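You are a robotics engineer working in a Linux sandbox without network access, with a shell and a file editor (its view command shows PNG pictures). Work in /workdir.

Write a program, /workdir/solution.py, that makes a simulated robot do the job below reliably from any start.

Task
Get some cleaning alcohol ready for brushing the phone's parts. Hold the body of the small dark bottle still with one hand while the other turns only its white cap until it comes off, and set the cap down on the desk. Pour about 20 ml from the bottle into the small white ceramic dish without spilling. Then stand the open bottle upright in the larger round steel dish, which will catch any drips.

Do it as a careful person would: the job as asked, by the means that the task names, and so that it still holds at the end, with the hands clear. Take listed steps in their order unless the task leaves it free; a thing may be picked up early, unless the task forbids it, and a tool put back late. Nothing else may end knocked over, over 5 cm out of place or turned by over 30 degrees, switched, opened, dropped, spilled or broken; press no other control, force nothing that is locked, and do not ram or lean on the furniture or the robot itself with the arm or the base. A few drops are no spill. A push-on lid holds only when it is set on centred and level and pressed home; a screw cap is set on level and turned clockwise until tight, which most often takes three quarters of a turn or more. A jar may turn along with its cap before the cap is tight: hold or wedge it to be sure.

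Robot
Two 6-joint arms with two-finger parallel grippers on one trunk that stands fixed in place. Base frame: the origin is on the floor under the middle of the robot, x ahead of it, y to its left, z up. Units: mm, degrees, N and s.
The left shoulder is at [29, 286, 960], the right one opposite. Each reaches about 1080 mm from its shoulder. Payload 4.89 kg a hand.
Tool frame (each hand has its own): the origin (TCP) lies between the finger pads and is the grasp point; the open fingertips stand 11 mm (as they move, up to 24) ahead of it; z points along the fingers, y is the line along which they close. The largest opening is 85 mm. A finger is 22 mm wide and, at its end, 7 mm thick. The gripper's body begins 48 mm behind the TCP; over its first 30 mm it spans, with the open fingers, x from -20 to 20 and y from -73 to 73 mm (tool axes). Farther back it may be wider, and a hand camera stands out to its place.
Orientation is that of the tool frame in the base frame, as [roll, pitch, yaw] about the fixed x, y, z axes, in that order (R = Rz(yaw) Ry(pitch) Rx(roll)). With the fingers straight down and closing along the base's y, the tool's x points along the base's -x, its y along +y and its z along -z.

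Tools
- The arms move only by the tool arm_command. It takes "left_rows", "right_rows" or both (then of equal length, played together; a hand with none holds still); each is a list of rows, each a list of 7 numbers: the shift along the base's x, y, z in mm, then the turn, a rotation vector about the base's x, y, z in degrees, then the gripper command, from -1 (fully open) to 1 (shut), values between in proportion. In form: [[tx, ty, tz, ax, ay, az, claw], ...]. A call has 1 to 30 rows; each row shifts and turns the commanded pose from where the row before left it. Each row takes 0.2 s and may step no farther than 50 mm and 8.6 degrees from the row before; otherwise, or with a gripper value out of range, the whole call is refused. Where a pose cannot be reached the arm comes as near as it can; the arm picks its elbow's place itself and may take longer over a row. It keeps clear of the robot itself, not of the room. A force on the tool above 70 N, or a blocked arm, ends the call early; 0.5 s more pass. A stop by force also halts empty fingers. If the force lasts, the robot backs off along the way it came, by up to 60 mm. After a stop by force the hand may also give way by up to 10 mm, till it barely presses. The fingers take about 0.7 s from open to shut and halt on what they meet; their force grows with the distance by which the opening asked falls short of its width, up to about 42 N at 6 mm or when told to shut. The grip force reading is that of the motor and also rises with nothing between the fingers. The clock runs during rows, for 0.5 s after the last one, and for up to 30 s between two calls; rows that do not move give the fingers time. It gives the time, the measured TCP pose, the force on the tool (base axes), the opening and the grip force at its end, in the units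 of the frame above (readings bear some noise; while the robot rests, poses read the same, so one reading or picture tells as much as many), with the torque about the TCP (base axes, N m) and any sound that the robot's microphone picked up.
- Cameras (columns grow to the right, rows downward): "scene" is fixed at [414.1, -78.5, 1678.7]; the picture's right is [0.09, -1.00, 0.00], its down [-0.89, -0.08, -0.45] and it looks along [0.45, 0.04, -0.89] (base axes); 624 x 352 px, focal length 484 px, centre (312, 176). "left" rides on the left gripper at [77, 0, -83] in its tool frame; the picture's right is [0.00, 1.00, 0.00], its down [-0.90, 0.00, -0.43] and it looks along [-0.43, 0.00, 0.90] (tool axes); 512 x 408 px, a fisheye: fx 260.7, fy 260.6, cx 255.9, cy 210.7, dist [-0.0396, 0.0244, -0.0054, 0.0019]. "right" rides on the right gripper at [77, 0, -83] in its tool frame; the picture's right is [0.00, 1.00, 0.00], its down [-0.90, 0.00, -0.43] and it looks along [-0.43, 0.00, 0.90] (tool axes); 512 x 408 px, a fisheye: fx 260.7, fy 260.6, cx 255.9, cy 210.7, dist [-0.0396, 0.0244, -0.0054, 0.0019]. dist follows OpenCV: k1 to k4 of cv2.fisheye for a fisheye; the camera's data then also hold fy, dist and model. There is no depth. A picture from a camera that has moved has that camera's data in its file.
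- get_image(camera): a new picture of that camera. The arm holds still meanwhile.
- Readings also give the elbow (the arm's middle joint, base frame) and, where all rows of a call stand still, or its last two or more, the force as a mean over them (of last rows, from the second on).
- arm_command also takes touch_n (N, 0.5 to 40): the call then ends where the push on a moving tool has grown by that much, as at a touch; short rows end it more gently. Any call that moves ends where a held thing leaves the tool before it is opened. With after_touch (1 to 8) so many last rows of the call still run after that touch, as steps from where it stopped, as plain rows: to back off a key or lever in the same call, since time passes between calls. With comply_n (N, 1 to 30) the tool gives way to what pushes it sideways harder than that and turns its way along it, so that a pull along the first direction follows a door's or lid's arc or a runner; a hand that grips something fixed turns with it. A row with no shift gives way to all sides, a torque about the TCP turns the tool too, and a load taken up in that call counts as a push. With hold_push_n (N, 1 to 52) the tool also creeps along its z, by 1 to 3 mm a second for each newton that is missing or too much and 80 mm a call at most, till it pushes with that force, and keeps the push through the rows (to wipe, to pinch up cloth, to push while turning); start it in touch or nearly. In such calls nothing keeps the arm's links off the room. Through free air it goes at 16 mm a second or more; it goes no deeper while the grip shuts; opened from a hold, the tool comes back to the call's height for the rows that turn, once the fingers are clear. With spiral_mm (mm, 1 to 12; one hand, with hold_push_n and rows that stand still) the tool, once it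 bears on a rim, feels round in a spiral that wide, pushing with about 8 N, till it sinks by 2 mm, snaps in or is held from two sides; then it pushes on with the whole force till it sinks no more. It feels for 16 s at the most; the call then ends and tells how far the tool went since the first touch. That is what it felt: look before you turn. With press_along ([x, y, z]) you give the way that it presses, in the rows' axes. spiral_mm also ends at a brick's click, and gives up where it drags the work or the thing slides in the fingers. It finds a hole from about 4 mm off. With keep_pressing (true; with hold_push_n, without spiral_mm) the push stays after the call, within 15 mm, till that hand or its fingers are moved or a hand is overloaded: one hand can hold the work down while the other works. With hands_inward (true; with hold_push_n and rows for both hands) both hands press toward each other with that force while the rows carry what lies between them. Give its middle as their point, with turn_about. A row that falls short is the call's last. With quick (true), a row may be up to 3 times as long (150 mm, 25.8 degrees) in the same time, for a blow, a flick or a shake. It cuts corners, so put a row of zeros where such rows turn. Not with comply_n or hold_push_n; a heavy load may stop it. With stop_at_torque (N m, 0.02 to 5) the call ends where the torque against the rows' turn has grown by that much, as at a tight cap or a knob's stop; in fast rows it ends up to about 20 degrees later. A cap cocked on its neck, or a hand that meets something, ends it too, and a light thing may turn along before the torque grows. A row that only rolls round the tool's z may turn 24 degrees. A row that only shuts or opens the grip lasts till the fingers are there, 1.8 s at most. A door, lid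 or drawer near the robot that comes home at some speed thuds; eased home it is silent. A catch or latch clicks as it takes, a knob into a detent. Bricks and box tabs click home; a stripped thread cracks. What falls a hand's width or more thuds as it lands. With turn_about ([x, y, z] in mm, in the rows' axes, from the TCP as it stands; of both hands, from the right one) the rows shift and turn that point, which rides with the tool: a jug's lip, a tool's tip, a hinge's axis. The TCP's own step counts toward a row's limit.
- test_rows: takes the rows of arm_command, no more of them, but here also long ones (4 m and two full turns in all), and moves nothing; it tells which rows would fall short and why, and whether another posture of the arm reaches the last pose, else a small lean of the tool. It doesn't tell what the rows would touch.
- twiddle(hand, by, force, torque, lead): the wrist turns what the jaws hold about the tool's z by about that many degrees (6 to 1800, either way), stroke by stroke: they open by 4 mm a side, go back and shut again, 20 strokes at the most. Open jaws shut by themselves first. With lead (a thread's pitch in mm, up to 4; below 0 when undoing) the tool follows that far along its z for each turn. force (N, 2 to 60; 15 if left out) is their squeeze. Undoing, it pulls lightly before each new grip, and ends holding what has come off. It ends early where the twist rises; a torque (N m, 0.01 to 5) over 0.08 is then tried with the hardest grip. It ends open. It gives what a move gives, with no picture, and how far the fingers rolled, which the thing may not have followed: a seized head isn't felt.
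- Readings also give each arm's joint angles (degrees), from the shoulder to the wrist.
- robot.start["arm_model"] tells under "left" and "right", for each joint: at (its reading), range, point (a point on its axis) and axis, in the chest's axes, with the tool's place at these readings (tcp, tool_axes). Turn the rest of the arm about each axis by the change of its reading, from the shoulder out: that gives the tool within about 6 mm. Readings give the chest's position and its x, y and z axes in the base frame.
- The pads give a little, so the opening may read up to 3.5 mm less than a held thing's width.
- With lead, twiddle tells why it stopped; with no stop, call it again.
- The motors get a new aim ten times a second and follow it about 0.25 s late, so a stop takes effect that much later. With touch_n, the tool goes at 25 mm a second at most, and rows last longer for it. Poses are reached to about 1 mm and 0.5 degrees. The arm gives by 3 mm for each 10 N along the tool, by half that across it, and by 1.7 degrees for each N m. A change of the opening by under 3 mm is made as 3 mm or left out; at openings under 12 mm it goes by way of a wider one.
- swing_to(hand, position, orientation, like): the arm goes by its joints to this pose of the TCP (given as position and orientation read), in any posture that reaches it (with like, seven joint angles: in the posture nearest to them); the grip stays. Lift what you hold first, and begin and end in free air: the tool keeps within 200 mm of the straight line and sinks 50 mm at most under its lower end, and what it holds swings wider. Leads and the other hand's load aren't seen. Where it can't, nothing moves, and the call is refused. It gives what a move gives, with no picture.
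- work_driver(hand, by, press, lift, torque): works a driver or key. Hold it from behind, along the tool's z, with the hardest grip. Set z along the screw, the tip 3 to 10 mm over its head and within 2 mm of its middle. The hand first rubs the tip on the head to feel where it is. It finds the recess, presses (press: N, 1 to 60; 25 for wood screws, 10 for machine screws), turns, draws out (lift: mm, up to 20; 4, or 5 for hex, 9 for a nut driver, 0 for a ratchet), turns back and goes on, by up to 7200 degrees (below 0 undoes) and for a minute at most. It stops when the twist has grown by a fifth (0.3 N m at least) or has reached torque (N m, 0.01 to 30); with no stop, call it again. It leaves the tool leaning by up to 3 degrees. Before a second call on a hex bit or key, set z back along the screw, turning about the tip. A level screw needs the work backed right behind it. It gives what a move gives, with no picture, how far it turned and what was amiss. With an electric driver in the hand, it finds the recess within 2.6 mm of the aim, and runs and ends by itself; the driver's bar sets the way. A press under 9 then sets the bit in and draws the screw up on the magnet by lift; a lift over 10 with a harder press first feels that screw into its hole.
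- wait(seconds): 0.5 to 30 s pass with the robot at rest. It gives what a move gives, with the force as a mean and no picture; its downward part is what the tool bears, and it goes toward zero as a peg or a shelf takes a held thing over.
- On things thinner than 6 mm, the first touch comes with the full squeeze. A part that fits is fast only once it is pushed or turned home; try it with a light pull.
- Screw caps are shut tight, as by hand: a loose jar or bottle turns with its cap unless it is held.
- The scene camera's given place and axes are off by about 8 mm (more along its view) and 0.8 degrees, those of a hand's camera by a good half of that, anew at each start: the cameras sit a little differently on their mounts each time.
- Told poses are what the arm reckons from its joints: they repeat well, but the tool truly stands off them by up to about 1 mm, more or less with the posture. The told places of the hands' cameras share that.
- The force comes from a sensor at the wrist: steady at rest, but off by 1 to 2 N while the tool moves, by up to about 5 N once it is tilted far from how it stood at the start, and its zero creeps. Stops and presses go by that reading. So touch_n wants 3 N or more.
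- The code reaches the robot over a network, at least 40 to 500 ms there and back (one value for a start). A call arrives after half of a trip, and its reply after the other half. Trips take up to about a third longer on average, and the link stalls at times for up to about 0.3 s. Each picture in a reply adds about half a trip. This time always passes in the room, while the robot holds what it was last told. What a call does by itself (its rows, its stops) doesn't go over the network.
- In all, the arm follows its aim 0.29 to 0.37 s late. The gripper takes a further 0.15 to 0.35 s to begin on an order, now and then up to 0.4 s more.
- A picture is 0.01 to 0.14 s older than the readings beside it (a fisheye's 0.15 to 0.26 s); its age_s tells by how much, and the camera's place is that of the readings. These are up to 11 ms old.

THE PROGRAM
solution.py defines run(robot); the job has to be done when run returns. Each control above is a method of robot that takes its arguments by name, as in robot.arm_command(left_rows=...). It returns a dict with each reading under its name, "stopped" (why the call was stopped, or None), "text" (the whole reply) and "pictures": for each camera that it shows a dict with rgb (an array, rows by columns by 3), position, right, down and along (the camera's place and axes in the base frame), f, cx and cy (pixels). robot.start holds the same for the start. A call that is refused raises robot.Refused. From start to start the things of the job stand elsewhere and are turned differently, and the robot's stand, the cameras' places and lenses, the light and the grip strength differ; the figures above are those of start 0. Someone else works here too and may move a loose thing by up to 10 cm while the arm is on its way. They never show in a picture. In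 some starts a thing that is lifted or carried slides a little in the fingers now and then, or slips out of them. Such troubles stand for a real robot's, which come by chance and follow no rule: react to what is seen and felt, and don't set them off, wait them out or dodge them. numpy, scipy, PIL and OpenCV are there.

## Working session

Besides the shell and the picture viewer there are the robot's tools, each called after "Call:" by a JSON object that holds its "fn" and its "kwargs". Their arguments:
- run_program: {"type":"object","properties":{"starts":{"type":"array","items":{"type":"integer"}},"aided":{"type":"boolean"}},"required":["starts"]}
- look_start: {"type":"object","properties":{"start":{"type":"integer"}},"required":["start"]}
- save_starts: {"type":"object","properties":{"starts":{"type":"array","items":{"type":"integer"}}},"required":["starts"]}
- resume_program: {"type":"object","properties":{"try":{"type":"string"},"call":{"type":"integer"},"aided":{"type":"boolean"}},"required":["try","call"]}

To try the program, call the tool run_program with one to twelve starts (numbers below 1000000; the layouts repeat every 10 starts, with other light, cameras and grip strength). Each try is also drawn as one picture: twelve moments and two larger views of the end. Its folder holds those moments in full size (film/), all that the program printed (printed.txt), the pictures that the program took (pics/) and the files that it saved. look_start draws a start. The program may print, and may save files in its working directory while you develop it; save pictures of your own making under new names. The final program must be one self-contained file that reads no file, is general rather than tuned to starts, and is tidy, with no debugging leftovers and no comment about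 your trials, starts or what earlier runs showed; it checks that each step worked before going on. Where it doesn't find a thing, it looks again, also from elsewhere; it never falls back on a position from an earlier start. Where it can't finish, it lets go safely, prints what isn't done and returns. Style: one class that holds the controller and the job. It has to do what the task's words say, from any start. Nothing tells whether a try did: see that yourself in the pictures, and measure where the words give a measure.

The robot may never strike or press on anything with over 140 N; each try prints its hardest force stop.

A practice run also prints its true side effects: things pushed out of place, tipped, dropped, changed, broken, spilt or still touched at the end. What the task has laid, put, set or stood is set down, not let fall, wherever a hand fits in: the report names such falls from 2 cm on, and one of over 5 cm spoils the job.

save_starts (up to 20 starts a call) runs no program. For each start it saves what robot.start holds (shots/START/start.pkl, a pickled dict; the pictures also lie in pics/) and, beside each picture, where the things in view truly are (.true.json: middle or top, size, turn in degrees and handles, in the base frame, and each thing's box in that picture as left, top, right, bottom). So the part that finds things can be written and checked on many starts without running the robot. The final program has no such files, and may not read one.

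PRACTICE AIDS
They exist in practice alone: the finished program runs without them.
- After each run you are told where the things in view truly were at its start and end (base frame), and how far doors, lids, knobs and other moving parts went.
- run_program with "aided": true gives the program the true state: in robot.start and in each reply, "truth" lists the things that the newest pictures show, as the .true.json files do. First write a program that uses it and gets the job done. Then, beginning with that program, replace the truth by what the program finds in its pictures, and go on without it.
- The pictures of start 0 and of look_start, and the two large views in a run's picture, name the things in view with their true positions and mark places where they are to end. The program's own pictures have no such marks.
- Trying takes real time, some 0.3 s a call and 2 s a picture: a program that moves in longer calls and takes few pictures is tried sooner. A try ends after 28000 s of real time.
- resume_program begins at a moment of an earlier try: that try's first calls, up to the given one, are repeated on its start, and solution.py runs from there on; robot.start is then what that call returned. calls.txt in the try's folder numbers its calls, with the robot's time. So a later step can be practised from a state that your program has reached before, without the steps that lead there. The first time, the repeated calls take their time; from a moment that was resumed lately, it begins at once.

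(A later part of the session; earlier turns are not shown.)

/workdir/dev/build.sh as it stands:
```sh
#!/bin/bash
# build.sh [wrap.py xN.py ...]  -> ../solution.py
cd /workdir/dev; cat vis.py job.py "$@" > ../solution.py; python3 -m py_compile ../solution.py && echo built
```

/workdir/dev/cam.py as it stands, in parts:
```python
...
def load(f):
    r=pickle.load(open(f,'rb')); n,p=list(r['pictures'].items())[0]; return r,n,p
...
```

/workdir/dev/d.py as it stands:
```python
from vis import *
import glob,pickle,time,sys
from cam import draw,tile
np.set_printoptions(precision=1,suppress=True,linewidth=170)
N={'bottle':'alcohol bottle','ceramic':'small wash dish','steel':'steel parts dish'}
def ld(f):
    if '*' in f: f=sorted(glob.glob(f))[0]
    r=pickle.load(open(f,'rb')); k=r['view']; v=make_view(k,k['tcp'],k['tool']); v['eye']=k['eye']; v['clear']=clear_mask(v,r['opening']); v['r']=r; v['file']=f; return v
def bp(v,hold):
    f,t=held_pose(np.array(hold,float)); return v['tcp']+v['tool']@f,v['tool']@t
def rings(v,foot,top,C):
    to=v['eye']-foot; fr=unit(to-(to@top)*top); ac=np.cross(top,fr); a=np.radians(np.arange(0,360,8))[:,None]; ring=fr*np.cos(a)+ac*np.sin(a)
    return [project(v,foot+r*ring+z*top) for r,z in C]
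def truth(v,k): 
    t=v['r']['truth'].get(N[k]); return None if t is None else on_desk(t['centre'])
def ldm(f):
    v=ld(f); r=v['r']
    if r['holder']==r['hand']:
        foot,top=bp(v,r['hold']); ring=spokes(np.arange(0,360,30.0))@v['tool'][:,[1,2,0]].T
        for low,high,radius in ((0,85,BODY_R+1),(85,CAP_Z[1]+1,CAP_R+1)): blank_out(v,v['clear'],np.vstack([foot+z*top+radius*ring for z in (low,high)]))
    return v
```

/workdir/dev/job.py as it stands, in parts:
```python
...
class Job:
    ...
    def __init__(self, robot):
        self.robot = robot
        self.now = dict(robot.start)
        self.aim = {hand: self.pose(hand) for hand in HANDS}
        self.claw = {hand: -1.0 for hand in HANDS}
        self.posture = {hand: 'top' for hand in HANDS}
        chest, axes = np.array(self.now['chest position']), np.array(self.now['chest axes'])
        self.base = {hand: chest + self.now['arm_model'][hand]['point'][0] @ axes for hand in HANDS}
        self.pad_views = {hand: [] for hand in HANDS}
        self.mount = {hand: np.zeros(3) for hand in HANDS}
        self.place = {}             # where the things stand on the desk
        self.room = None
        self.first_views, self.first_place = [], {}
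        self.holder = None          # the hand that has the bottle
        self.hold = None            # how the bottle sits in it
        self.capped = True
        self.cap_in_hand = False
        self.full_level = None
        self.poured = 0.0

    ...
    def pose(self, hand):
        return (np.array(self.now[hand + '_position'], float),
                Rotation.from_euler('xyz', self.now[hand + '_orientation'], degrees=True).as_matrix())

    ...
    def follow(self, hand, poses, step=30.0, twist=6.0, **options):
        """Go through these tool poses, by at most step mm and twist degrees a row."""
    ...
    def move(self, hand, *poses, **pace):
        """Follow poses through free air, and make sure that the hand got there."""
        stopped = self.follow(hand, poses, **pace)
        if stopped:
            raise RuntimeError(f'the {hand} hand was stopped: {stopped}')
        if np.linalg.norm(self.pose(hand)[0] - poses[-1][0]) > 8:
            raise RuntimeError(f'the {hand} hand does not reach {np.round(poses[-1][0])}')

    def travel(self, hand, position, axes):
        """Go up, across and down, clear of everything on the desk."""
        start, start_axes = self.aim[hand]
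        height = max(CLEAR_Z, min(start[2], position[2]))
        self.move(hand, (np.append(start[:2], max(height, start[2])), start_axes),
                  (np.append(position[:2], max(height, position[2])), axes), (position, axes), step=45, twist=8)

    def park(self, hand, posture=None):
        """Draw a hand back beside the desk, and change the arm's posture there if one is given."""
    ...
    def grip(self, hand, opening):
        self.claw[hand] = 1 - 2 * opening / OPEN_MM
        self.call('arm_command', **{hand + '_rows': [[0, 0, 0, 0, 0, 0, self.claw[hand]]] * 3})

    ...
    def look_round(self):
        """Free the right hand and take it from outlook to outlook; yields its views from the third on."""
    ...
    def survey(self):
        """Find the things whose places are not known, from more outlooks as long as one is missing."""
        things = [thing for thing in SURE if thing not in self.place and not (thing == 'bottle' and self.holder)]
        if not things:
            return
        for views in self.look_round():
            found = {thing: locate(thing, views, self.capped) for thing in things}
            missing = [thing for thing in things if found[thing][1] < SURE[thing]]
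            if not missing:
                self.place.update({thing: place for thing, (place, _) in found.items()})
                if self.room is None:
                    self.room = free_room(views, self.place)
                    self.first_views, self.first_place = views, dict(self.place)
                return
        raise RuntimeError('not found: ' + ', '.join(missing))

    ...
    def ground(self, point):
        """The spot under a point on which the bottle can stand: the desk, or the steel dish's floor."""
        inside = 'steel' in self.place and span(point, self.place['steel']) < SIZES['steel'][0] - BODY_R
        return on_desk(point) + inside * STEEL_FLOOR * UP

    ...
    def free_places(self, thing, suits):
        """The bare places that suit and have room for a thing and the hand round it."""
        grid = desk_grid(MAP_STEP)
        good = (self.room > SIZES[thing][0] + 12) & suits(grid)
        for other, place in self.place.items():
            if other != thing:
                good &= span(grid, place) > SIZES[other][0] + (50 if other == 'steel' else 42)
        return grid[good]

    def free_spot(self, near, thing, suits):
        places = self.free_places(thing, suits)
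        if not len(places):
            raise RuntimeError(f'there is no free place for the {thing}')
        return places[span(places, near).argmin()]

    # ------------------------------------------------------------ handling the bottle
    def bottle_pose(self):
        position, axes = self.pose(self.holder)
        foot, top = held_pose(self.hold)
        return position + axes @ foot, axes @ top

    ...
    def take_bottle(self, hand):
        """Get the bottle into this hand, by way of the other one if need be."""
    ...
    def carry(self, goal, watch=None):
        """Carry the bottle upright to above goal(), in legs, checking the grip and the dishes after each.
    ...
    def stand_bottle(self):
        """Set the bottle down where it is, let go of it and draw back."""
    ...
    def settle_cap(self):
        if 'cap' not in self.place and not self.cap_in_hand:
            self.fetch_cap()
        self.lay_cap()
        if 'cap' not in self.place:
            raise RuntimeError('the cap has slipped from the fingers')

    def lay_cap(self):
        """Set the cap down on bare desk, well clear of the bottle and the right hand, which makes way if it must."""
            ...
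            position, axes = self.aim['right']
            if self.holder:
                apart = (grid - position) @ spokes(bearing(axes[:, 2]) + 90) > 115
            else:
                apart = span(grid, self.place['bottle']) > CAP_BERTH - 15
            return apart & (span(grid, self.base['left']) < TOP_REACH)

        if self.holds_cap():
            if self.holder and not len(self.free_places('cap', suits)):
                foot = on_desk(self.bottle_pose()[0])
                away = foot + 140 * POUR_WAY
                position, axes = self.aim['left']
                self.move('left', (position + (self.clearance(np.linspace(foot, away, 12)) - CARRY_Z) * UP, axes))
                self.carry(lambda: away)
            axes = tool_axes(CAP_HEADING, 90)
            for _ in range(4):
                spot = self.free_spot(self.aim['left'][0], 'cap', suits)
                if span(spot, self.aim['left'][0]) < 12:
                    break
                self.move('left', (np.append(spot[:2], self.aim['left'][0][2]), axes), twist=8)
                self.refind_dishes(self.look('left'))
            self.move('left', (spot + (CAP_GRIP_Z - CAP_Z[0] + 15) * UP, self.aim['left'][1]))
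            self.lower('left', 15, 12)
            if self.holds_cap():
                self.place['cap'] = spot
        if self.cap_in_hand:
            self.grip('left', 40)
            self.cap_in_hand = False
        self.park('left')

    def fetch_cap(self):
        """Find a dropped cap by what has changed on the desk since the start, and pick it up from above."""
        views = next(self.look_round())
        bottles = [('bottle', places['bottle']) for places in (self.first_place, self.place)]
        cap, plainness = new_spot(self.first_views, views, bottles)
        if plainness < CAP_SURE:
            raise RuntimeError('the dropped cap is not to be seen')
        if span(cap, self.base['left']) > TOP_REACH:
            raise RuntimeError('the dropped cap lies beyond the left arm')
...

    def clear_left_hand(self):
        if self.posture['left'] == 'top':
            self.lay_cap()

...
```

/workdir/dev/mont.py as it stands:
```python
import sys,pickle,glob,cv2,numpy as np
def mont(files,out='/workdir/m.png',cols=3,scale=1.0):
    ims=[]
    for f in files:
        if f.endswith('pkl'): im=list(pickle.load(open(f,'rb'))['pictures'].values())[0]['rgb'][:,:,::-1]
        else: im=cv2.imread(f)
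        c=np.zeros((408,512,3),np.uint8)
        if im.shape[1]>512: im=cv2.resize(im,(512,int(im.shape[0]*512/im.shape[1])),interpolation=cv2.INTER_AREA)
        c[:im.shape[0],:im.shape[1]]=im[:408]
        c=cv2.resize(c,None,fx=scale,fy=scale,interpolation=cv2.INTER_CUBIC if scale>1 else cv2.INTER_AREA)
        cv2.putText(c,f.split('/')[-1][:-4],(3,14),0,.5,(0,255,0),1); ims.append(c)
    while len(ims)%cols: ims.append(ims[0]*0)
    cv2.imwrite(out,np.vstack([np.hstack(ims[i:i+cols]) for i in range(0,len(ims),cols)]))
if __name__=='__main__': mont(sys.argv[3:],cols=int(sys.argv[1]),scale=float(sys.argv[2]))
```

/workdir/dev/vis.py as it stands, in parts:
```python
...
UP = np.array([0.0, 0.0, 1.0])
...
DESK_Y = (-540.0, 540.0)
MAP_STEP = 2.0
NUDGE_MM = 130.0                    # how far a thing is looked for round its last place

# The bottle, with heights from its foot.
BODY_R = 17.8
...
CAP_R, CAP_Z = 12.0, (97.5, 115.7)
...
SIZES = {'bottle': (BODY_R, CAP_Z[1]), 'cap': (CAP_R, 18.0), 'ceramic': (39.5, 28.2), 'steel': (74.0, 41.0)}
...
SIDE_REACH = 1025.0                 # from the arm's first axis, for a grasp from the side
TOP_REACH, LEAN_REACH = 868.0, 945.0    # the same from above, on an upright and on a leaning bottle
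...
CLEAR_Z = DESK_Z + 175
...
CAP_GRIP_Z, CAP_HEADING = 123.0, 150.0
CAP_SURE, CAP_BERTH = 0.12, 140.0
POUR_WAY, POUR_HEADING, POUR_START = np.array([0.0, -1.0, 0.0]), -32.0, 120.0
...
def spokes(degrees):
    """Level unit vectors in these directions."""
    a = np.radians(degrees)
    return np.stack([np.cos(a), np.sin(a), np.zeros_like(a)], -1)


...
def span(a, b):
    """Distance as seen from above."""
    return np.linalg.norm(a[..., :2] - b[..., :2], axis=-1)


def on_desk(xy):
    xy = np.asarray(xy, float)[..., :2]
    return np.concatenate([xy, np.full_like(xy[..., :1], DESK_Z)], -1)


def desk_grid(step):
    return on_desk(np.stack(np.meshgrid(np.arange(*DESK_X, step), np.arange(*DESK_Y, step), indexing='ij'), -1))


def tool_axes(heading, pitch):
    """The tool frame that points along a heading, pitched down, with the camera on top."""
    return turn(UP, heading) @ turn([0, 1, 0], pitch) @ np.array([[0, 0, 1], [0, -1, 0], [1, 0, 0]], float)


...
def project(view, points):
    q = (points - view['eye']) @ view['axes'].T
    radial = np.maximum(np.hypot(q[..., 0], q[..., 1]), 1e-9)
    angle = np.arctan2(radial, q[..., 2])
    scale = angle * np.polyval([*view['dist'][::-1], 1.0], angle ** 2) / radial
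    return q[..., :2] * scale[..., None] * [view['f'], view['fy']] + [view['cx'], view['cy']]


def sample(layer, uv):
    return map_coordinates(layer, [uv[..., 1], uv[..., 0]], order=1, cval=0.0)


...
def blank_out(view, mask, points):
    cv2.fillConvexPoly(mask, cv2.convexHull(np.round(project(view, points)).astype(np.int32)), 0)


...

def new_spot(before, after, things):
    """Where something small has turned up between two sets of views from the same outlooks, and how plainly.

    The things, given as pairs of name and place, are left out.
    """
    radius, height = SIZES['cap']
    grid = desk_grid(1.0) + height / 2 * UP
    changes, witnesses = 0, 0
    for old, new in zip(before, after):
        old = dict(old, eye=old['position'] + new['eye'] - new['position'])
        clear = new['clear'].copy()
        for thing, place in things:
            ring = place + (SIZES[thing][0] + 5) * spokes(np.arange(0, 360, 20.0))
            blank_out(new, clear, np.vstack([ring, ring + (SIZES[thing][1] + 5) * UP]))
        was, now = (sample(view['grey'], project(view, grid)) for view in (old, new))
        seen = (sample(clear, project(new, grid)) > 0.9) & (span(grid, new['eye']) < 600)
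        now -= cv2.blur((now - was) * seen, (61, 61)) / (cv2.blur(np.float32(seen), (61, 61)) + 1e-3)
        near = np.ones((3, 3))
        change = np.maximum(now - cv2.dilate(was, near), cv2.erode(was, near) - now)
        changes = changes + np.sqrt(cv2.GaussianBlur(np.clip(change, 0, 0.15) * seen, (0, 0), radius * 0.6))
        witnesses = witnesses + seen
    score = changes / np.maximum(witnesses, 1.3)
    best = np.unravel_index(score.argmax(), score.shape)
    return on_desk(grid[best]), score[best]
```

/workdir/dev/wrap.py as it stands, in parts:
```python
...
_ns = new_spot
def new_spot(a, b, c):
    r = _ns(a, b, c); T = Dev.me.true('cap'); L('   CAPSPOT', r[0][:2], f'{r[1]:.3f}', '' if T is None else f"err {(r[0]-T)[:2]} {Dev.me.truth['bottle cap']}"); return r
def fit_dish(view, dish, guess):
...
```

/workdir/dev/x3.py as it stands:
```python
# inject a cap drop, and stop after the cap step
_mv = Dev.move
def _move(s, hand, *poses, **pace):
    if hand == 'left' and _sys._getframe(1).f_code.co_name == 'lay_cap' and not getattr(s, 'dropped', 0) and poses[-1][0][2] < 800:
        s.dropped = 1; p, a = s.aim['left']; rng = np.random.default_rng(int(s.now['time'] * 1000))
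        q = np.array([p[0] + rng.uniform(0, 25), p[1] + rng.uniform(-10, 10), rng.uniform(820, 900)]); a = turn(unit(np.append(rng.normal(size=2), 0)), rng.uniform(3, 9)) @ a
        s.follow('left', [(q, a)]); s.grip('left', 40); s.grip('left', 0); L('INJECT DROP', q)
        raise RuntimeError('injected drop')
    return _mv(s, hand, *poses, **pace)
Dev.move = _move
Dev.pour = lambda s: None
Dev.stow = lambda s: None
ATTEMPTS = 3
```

View /workdir/m.png

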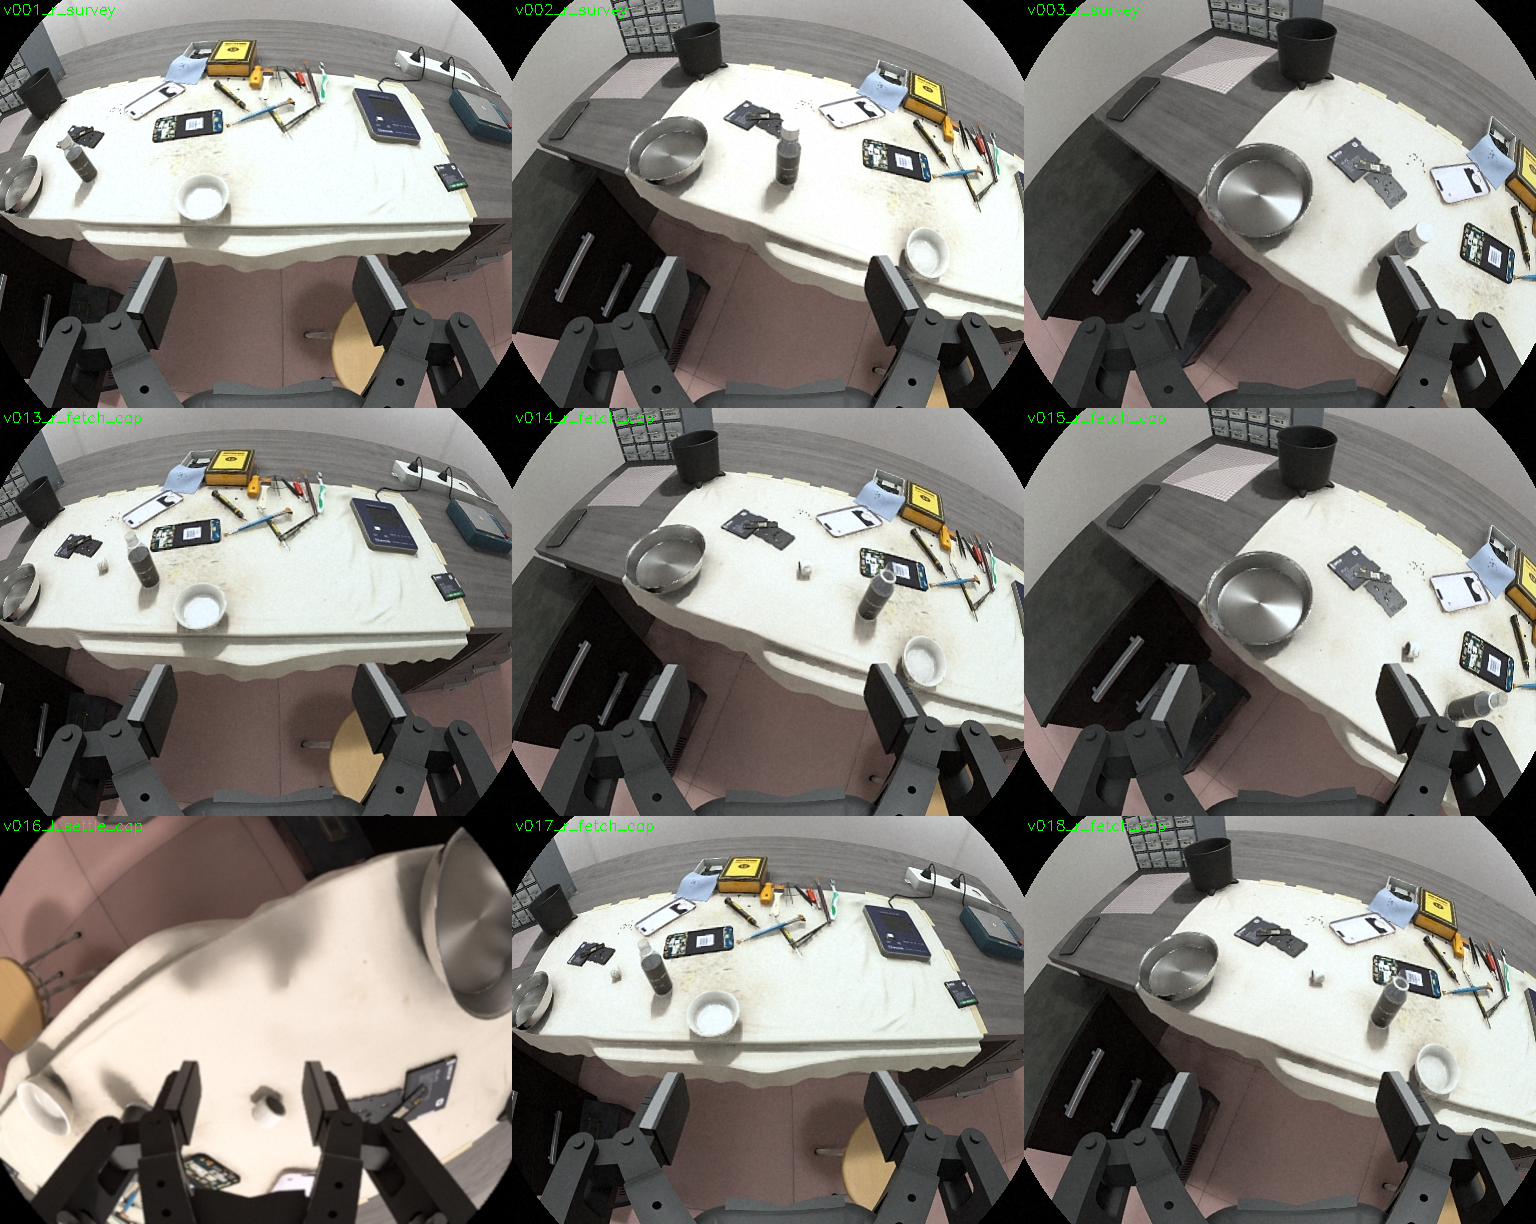

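```bash
cd /workdir/dev; cat > t23.py <<'E'
from d import *
def case(d,k=0):
    b=[ld(f) for f in sorted(glob.glob(d+'/v*_survey.pkl'))[:3]]; a=[ld(f) for f in sorted(glob.glob(d+'/v*r_fetch_cap.pkl'))[3*k:3*k+3]]
    if len(a)<3: return None
    nxt=pickle.load(open(sorted(glob.glob(d+'/v004*'))[0],'rb'))['place']
    old=dict(nxt); 
    t=a[-1]['r']['truth']['bottle cap']
    return b,a,old,a[-1]['r']['place'],np.array(t['centre']),t['tilt']
if __name__=='__main__':
    rows=[]
    for d in sorted(glob.glob('/workdir/runs/016_*'))[1:]:
        b,a,old,new,T,tilt=case(d); row=[]
        g=np.stack(np.meshgrid(np.arange(-60,60,.5),np.arange(-75,75,.5),indexing='ij'),-1); g=on_desk(g+T[:2])+9*UP
        for o,n in zip(b,a):
            o=dict(o,eye=o['position']+n['eye']-n['position'])
            df=sample(n['grey'],project(n,g))-sample(o['grey'],project(o,g)); df-=np.median(df)
            row.append(np.clip(128+df*300,0,255))
        n=a[1]; row.append(np.clip((sample(n['grey'],project(n,g))-4.3)*200,0,255))
        rows.append(np.hstack(row))
    cv2.imwrite('/workdir/m.png',np.vstack(rows).astype(np.uint8))
E
python3 t23.py
```

```text
(no output)
```

View /workdir/m.png

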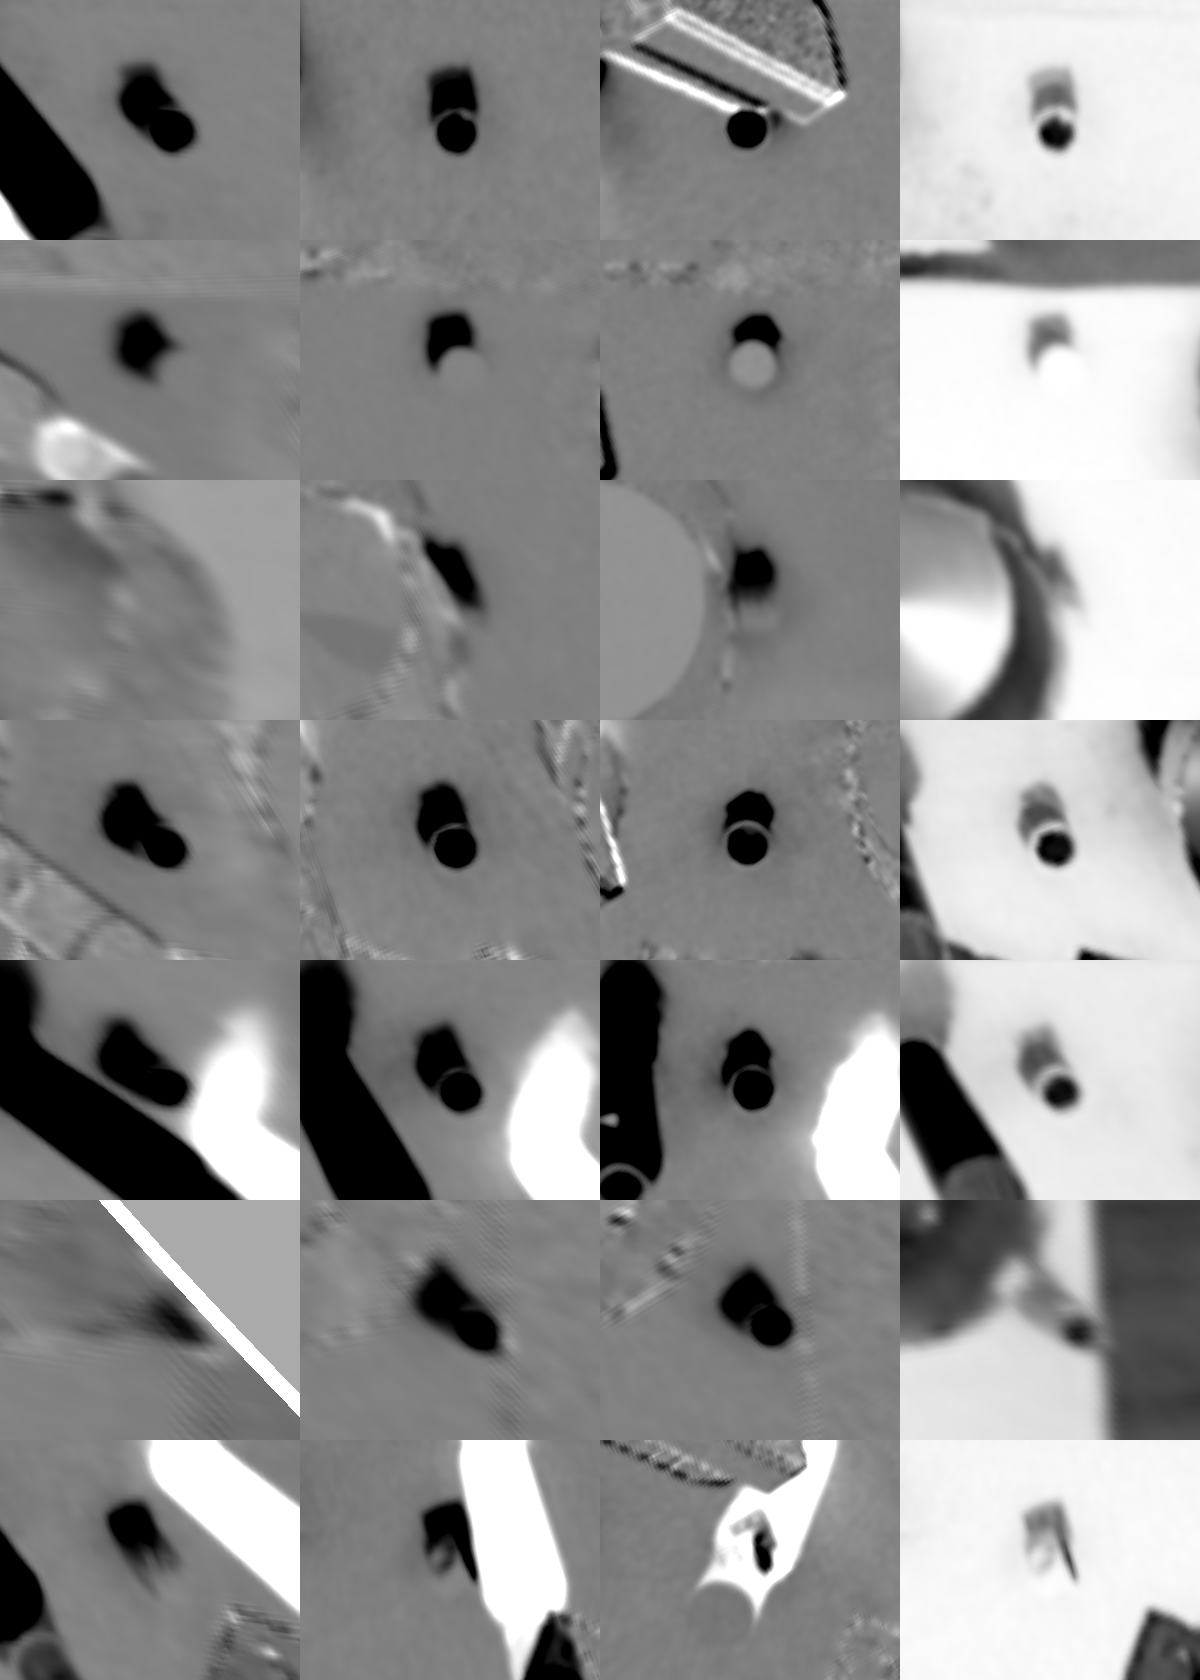

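```bash
cd /workdir/dev; python3 - <<'E'
v=open('vis.py').read()
a=v.index('def new_spot')
v=v[:a]+'''def new_spot(before, after, gone, come):
    """Where something small has turned up between two sets of views from the same outlooks, and how plainly.

    The bottle has meanwhile gone from one place, which is lighter now, and come to another, which is darker.
    """
    radius, height = SIZES['cap']
    grid = desk_grid(1.0) + height / 2 * UP
    ring = (BODY_R + 5) * spokes(np.arange(0, 360, 20.0))
    scores = witnesses = 0
    for old, new in zip(before, after):
        old = dict(old, eye=old['position'] + new['eye'] - new['position'])
        uv = project(new, grid)
        was, now = sample(old['grey'], project(old, grid)), sample(new['grey'], uv)
        seen = (sample(new['clear'], uv) > 0.9) & (span(grid, new['eye']) < 600)
        now -= np.median((now - was)[seen])
        near = np.ones((3, 3))
        change = 0
        for foot, difference in ((gone, now - cv2.dilate(was, near)), (come, cv2.erode(was, near) - now)):
            clear = np.ones_like(new['clear'])
            blank_out(new, clear, foot + np.vstack([2.2 * ring, ring + (CAP_Z[1] + 5) * UP]))
            change = change + np.clip(difference - 0.08, 0, 0.2) / 0.2 * seen * sample(clear, uv)
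        compact = cv2.GaussianBlur(change, (0, 0), 0.6 * radius) - cv2.GaussianBlur(change, (0, 0), 2 * radius)
        scores = scores + np.sqrt(np.maximum(compact, 0))
        witnesses = witnesses + seen
    score = scores / np.maximum(witnesses, 1.5)
    best = np.unravel_index(score.argmax(), score.shape)
    return on_desk(grid[best]), score[best]
'''
open('vis.py','w').write(v)
E
cat > t24.py <<'E'
from t23 import *
import vis,inspect
src=inspect.getsource(vis.new_spot).replace('return on_desk(grid[best]), score[best]','return on_desk(grid[best]), score[best], score, grid'); exec(src)
for d in sorted(glob.glob('/workdir/runs/01[67]_*')):
  for k in (0,1):
    c=case(d,k)
    if not c: continue
    b,a,old,new,T,tilt=c; t0=time.time()
    p,q,s,g=new_spot(b,a,old['bottle'],new['bottle']); o=np.where(span(g,T)>35,s,0); i=np.unravel_index(o.argmax(),o.shape)
    print(d[-8:],k,'true',T[:2],tilt,'err',(p-T)[:2],f'q {q:.2f} other {o.max():.2f} at',g[i][:2],'bottle',old['bottle'][:2],new['bottle'][:2],f'{time.time()-t0:.1f}s')
E
python3 t24.py
```

```text
start100 0 true [803.  50.] 4 err [ -25. -103.] q 0.50 other 0.50 at [778. -53.] bottle [846.4 -52.4] [844.3 -53.3] 0.4s
start100 1 true [803.  50.] 4 err [ -21. -103.] q 0.74 other 0.74 at [782. -53.] bottle [846.4 -52.4] [921.5 -11.2] 0.3s
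start101 0 true [856. -12.] 180 err [2. 1.] q 1.04 other 0.65 at [ 763. -112.] bottle [ 859.9 -129. ] [ 836.7 -108.1] 0.3s
start101 1 true [856. -12.] 180 err [3. 2.] q 1.02 other 0.63 at [ 762. -113.] bottle [ 859.9 -129. ] [ 836.7 -108.1] 0.3s
start102 0 true [782.  95.] 0 err [-13.  -1.] q 0.75 other 0.28 at [1000. -287.] bottle [762.4 -40.8] [762.5 -40.7] 0.3s
start103 0 true [870. 152.] 90 err [-106. -266.] q 0.65 other 0.65 at [ 764. -114.] bottle [ 841.8 -151. ] [ 834.2 -112.4] 0.3s
start103 1 true [870. 152.] 90 err [-110. -291.] q 0.65 other 0.65 at [ 760. -139.] bottle [ 841.8 -151. ] [ 834.2 -112.4] 0.3s
start105 0 true [812. 108.] 180 err [-6. -3.] q 0.80 other 0.43 at [754.  26.] bottle [818.6  20.8] [820.   22.7] 0.3s
start105 1 true [812. 108.] 180 err [-6. -2.] q 0.80 other 0.68 at [758.  27.] bottle [818.6  20.8] [807.7 -58.5] 0.4s
start107 0 true [857. 166.] 180 err [-15.  67.] q 0.82 other 0.82 at [842. 233.] bottle [902. 218.] [845.2  92.4] 0.3s
start107 1 true [857. 166.] 180 err [-16.  66.] q 0.85 other 0.85 at [841. 232.] bottle [902. 218.] [954.7  32.7] 0.3s
start108 0 true [916. 401.] 180 err [-8.  0.] q 0.82 other 0.23 at [663. 315.] bottle [769.   91.2] [769.9  91.8] 0.4s
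start109 0 true [886.   4.] 90 err [-106.   29.] q 0.69 other 0.69 at [780.  33.] bottle [841.8  26.5] [ 844.5 -114.1] 0.3s
start109 1 true [886.   4.] 90 err [-106.   29.] q 0.69 other 0.69 at [780.  33.] bottle [841.8  26.5] [ 844.5 -114.1] 0.4s
```

```bash
cd /workdir/dev; python3 - <<'E'
v=open('vis.py').read()
def sub(s,a,b):
    assert s.count(a)==1,(s.count(a),a); return s.replace(a,b)
v=sub(v,"foot + np.vstack([2.2 * ring, ring + (CAP_Z[1] + 5) * UP]))","foot + np.vstack([1.4 * ring, 1.4 * ring + CAP_Z[1] * SHADOW, ring + 120 * UP]))")
v=sub(v,"return on_desk(grid[best]), score[best]","return on_desk(grid[best]) - height / 2 * SHADOW, score[best]")
v=sub(v,"MAP_STEP = 2.0\n","MAP_STEP = 2.0\nSHADOW = np.array([-0.6, 0.0, 0.0])  # how far the lamp behind the desk casts a shadow, for each mm of height\n")
v=sub(v,"CAP_SURE, CAP_BERTH = 0.12, 140.0","CAP_SURE, CAP_BERTH = 0.42, 140.0")
open('vis.py','w').write(v)
t=open('t24.py').read().replace("'return on_desk(grid[best]), score[best]','return on_desk(grid[best]), score[best], score, grid'","'SHADOW, score[best]','SHADOW, score[best], score, grid'"); open('t24.py','w').write(t)
E
python3 t24.py
```

```text
start100 0 true [803.  50.] 4 err [-157.6  242. ] q 0.21 other 0.21 at [640. 292.] bottle [846.4 -52.4] [844.3 -53.3] 0.4s
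start100 1 true [803.  50.] 4 err [ 183.4 -109. ] q 0.38 other 0.38 at [981. -59.] bottle [846.4 -52.4] [921.5 -11.2] 0.3s
start101 0 true [856. -12.] 180 err [7.4 1. ] q 1.04 other 0.26 at [1004.  -43.] bottle [ 859.9 -129. ] [ 836.7 -108.1] 0.3s
start101 1 true [856. -12.] 180 err [8.4 2. ] q 1.02 other 0.29 at [823. 376.] bottle [ 859.9 -129. ] [ 836.7 -108.1] 0.3s
start102 0 true [782.  95.] 0 err [-7.6 -1. ] q 0.75 other 0.28 at [1000. -287.] bottle [762.4 -40.8] [762.5 -40.7] 0.4s
start103 0 true [870. 152.] 90 err [-8.6  3. ] q 0.51 other 0.24 at [824. 108.] bottle [ 841.8 -151. ] [ 834.2 -112.4] 0.3s
start103 1 true [870. 152.] 90 err [-8.6  3. ] q 0.51 other 0.22 at [640. 364.] bottle [ 841.8 -151. ] [ 834.2 -112.4] 0.4s
start105 0 true [812. 108.] 180 err [-5.6 -2. ] q 0.74 other 0.30 at [ 944. -343.] bottle [818.6  20.8] [820.   22.7] 0.4s
start105 1 true [812. 108.] 180 err [-0.6 -2. ] q 0.80 other 0.48 at [898.  47.] bottle [818.6  20.8] [807.7 -58.5] 0.4s
start107 0 true [857. 166.] 180 err [137.4 100. ] q 0.60 other 0.60 at [989. 266.] bottle [902. 218.] [845.2  92.4] 0.4s
start107 1 true [857. 166.] 180 err [ 0.4 -3. ] q 0.81 other 0.60 at [988. 265.] bottle [902. 218.] [954.7  32.7] 0.4s
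start108 0 true [916. 401.] 180 err [-2.6  0. ] q 0.82 other 0.23 at [663. 315.] bottle [769.   91.2] [769.9  91.8] 0.4s
start109 0 true [886.   4.] 90 err [-4.6  0. ] q 0.62 other 0.31 at [ 926. -148.] bottle [841.8  26.5] [ 844.5 -114.1] 0.4s
start109 1 true [886.   4.] 90 err [-5.6 -1. ] q 0.61 other 0.30 at [ 922. -147.] bottle [841.8  26.5] [ 844.5 -114.1] 0.3s
```

```bash
cd /workdir/runs/016_start107; python3 ../../dev/mont.py 3 1 v00[123]* $(ls v*r_fetch* | head -3); grep -E 'MOVED|RuntimeError' log.txt | head
```

```text
    raise RuntimeError('the bottle has slid too far in the fingers')
RuntimeError: the bottle has slid too far in the fingers
    raise RuntimeError('the cap has slipped from the fingers')
RuntimeError: the cap has slipped from the fingers
    raise RuntimeError('the dropped cap lies beyond the left arm')
RuntimeError: the dropped cap lies beyond the left arm
```

View /workdir/m.png

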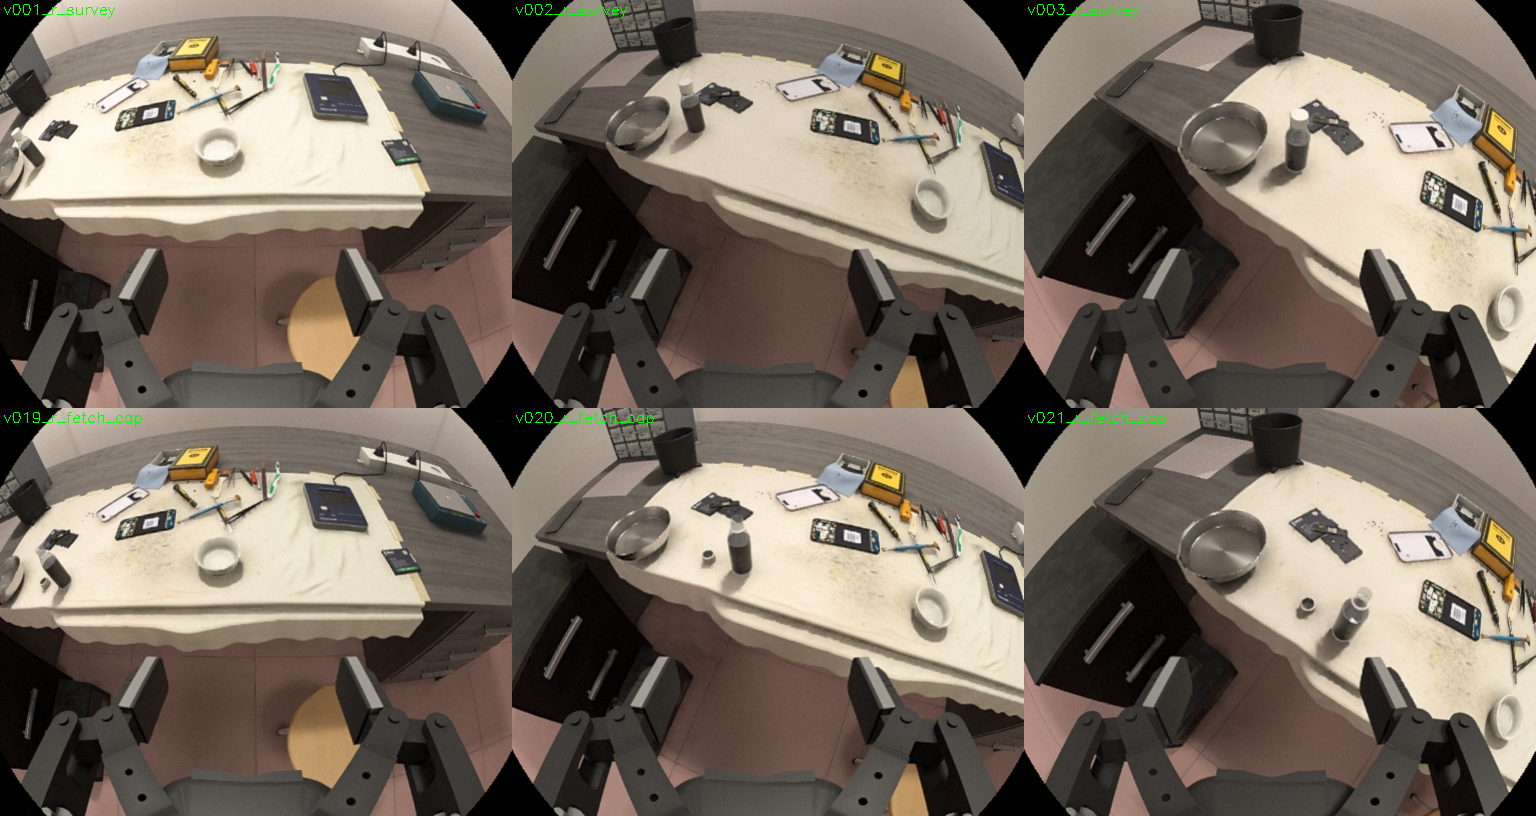

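```bash
cd /workdir/dev; python3 - <<'E'
v=open('vis.py').read()
def sub(s,a,b):
    assert s.count(a)==1,(s.count(a),a); return s.replace(a,b)
v=sub(v,'''            blank_out(new, clear, foot + np.vstack([1.4 * ring, 1.4 * ring + CAP_Z[1] * SHADOW, ring + 120 * UP]))
''','''            for ends in ((foot, foot + 70 * UP), *[(place + 65 * UP, place + 120 * UP) for place in (gone, come)]):
                blank_out(new, clear, np.vstack([end + ring for end in ends]))
            blank_out(new, clear, np.vstack([end + 1.4 * ring for end in (foot, foot + CAP_Z[1] * SHADOW)]))
''')
v=sub(v,"- height / 2 * SHADOW, score","- 0.8 * height * SHADOW, score")
open('vis.py','w').write(v)
E
python3 t24.py
```

```text
start100 0 true [803.  50.] 4 err [-154.4  242. ] q 0.21 other 0.21 at [640. 292.] bottle [846.4 -52.4] [844.3 -53.3] 0.4s
start100 1 true [803.  50.] 4 err [-111.4 -425. ] q 0.28 other 0.28 at [ 683. -375.] bottle [846.4 -52.4] [921.5 -11.2] 0.3s
start101 0 true [856. -12.] 180 err [10.6  1. ] q 1.04 other 0.21 at [668. 122.] bottle [ 859.9 -129. ] [ 836.7 -108.1] 0.3s
start101 1 true [856. -12.] 180 err [11.6  2. ] q 1.02 other 0.29 at [823. 376.] bottle [ 859.9 -129. ] [ 836.7 -108.1] 0.3s
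start102 0 true [782.  95.] 0 err [-4.4 -1. ] q 0.75 other 0.28 at [1000. -287.] bottle [762.4 -40.8] [762.5 -40.7] 0.3s
start103 0 true [870. 152.] 90 err [-5.4  3. ] q 0.51 other 0.24 at [824. 108.] bottle [ 841.8 -151. ] [ 834.2 -112.4] 0.3s
start103 1 true [870. 152.] 90 err [-5.4  3. ] q 0.51 other 0.22 at [640. 364.] bottle [ 841.8 -151. ] [ 834.2 -112.4] 0.3s
start105 0 true [812. 108.] 180 err [ 2.6 -3. ] q 0.80 other 0.30 at [ 944. -343.] bottle [818.6  20.8] [820.   22.7] 0.3s
start105 1 true [812. 108.] 180 err [ 2.6 -2. ] q 0.80 other 0.37 at [1029. -297.] bottle [818.6  20.8] [807.7 -58.5] 0.3s
start107 0 true [857. 166.] 180 err [ 1.6 -3. ] q 0.80 other 0.35 at [804. 313.] bottle [902. 218.] [845.2  92.4] 0.3s
start107 1 true [857. 166.] 180 err [ 3.6 -3. ] q 0.81 other 0.38 at [805. 316.] bottle [902. 218.] [954.7  32.7] 0.3s
start108 0 true [916. 401.] 180 err [0.6 0. ] q 0.82 other 0.23 at [663. 315.] bottle [769.   91.2] [769.9  91.8] 0.3s
start109 0 true [886.   4.] 90 err [-17.4  -6. ] q 0.61 other 0.29 at [ 677. -394.] bottle [841.8  26.5] [ 844.5 -114.1] 0.3s
start109 1 true [886.   4.] 90 err [-18.4  -4. ] q 0.56 other 0.27 at [ 677. -393.] bottle [841.8  26.5] [ 844.5 -114.1] 0.3s
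```

```bash
cd /workdir/dev; python3 - <<'E'
v=open('vis.py').read(); j=open('job.py').read()
def sub(s,a,b):
    assert s.count(a)==1,(s.count(a),a); return s.replace(a,b)
v=sub(v,"CAP_SURE, CAP_BERTH = 0.42, 140.0\n","CAP_SURE, CAP_BERTH = 0.42, 140.0   # the match that finds a dropped cap; the room that its hand needs\nROOM_WANTED = {'bottle': 30.0, 'cap': 65.0}\n")
j=sub(j,'''        """The bare places that suit and have room for a thing and the hand round it."""''','''        """Which places of the desk grid suit, are bare, and have room for a thing and the hand round it."""''')
j=sub(j,"        return grid[good]\n","        return good\n")
j=sub(j,'''        places = self.free_places(thing, suits)
        if not len(places):
            raise RuntimeError(f'there is no free place for the {thing}')
        return places[span(places, near).argmin()]
''','''        good = self.free_places(thing, suits)
        if not good.any():
            raise RuntimeError(f'there is no free place for the {thing}')
        places = desk_grid(MAP_STEP)[good]
        return places[(span(places, near) - 1.5 * np.minimum(self.room[good], ROOM_WANTED[thing])).argmin()]
''')
j=sub(j,"not len(self.free_places('cap', suits))","not self.free_places('cap', suits).any()")
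j=sub(j,"        self.cap_in_hand = False\n        self.full_level","        self.cap_in_hand = self.cap_laid = False\n        self.full_level")
j=sub(j,'''        if 'cap' not in self.place and not self.cap_in_hand:
            self.fetch_cap()
        self.lay_cap()
        if 'cap' not in self.place:
            raise RuntimeError('the cap has slipped from the fingers')
''','''        if not self.cap_laid and not self.cap_in_hand:
            cap = self.find_cap()
            in_dish = any(span(cap, self.place[dish]) < SIZES[dish][0] for dish in DISH_EDGES)
            if span(cap, self.base['left']) < TOP_REACH:
                self.pick_cap(cap)
            elif in_dish:
                raise RuntimeError('the dropped cap lies in a dish, beyond the left arm')
            else:
                return print('The dropped cap lies on the desk, beyond the left arm, and is left there.')
        self.lay_cap()
        if not self.cap_laid:
            raise RuntimeError('the cap is not in the fingers')
''')
j=sub(j,"                self.place['cap'] = spot\n","                self.place['cap'], self.cap_laid = spot, True\n")
a=j.index('    def fetch_cap'); b=j.index('    def clear_left_hand')
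j=j[:a]+'''    def find_cap(self):
        """Find a dropped cap by what has changed on the desk since the start."""
        views = next(self.look_round())
        cap, plainness = new_spot(self.first_views, views, self.first_bottle, self.place['bottle'])
        if plainness < CAP_SURE:
            raise RuntimeError('the dropped cap is not to be seen')
        self.place['cap'] = cap
        return cap

    def pick_cap(self, cap):
        """Take the cap from above, closing along the shadow, which blurs its place, unless a rim is in the way."""
        def apart(grid):
            return (span(grid, cap) > CAP_BERTH + 10) & (span(grid, self.base['right']) < SIDE_REACH - 20)

        if span(cap, self.place['bottle']) < CAP_BERTH:
            self.take_bottle('right')
            start = self.bottle_pose()[0]
            self.carry(lambda: self.free_spot(start, 'bottle', apart))
            self.stand_bottle()
        self.park('right')
        headings = np.arange(90, 256, 15.0)
        closing = spokes(headings + 90)
        gaps = [np.abs(span(cap + side * closing, self.place[dish]) - SIZES[dish][0])
                for dish in DISH_EDGES for side in (-34, 34)]
        axes = tool_axes(headings[(np.min(gaps, 0).clip(max=22) + 5 * np.abs(closing @ SHADOW)).argmax()], 90)
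        grasp = self.ground(cap) + (CAP_GRIP_Z - CAP_Z[0]) * UP
        self.grip('left', 60)
        self.travel('left', np.append(cap[:2], CLEAR_Z), axes)
        if self.follow('left', [(grasp, axes)], step=5, touch_n=4):
            position = self.pose('left')[0]
            self.move('left', (position + 2 * UP, axes))
            if position[2] > grasp[2] + 12:
                raise RuntimeError('the fingers have no room beside the dropped cap')
        self.grip('left', 0)
        self.cap_in_hand = True
        self.move('left', (self.aim['left'][0] + 50 * UP, axes), step=12)

'''+j[b:]
j=sub(j,"self.first_views, self.first_place = views, dict(self.place)","self.first_views, self.first_bottle = views, self.place['bottle']")
j=sub(j,"self.first_views, self.first_place = [], {}","self.first_views = self.first_bottle = None")
open('vis.py','w').write(v); open('job.py','w').write(j)
w=open('wrap.py').read(); w=w.replace("def new_spot(a, b, c):\n    r = _ns(a, b, c)","def new_spot(*a):\n    r = _ns(*a)"); open('wrap.py','w').write(w)
x=open('x3.py').read().replace("Dev.pour = lambda s: None\nDev.stow = lambda s: None\n","").replace("rng.uniform(0, 25)","rng.uniform(-5, 5)"); open('x3.py','w').write(x)
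E
./build.sh wrap.py x3.py
```

```text
built
```

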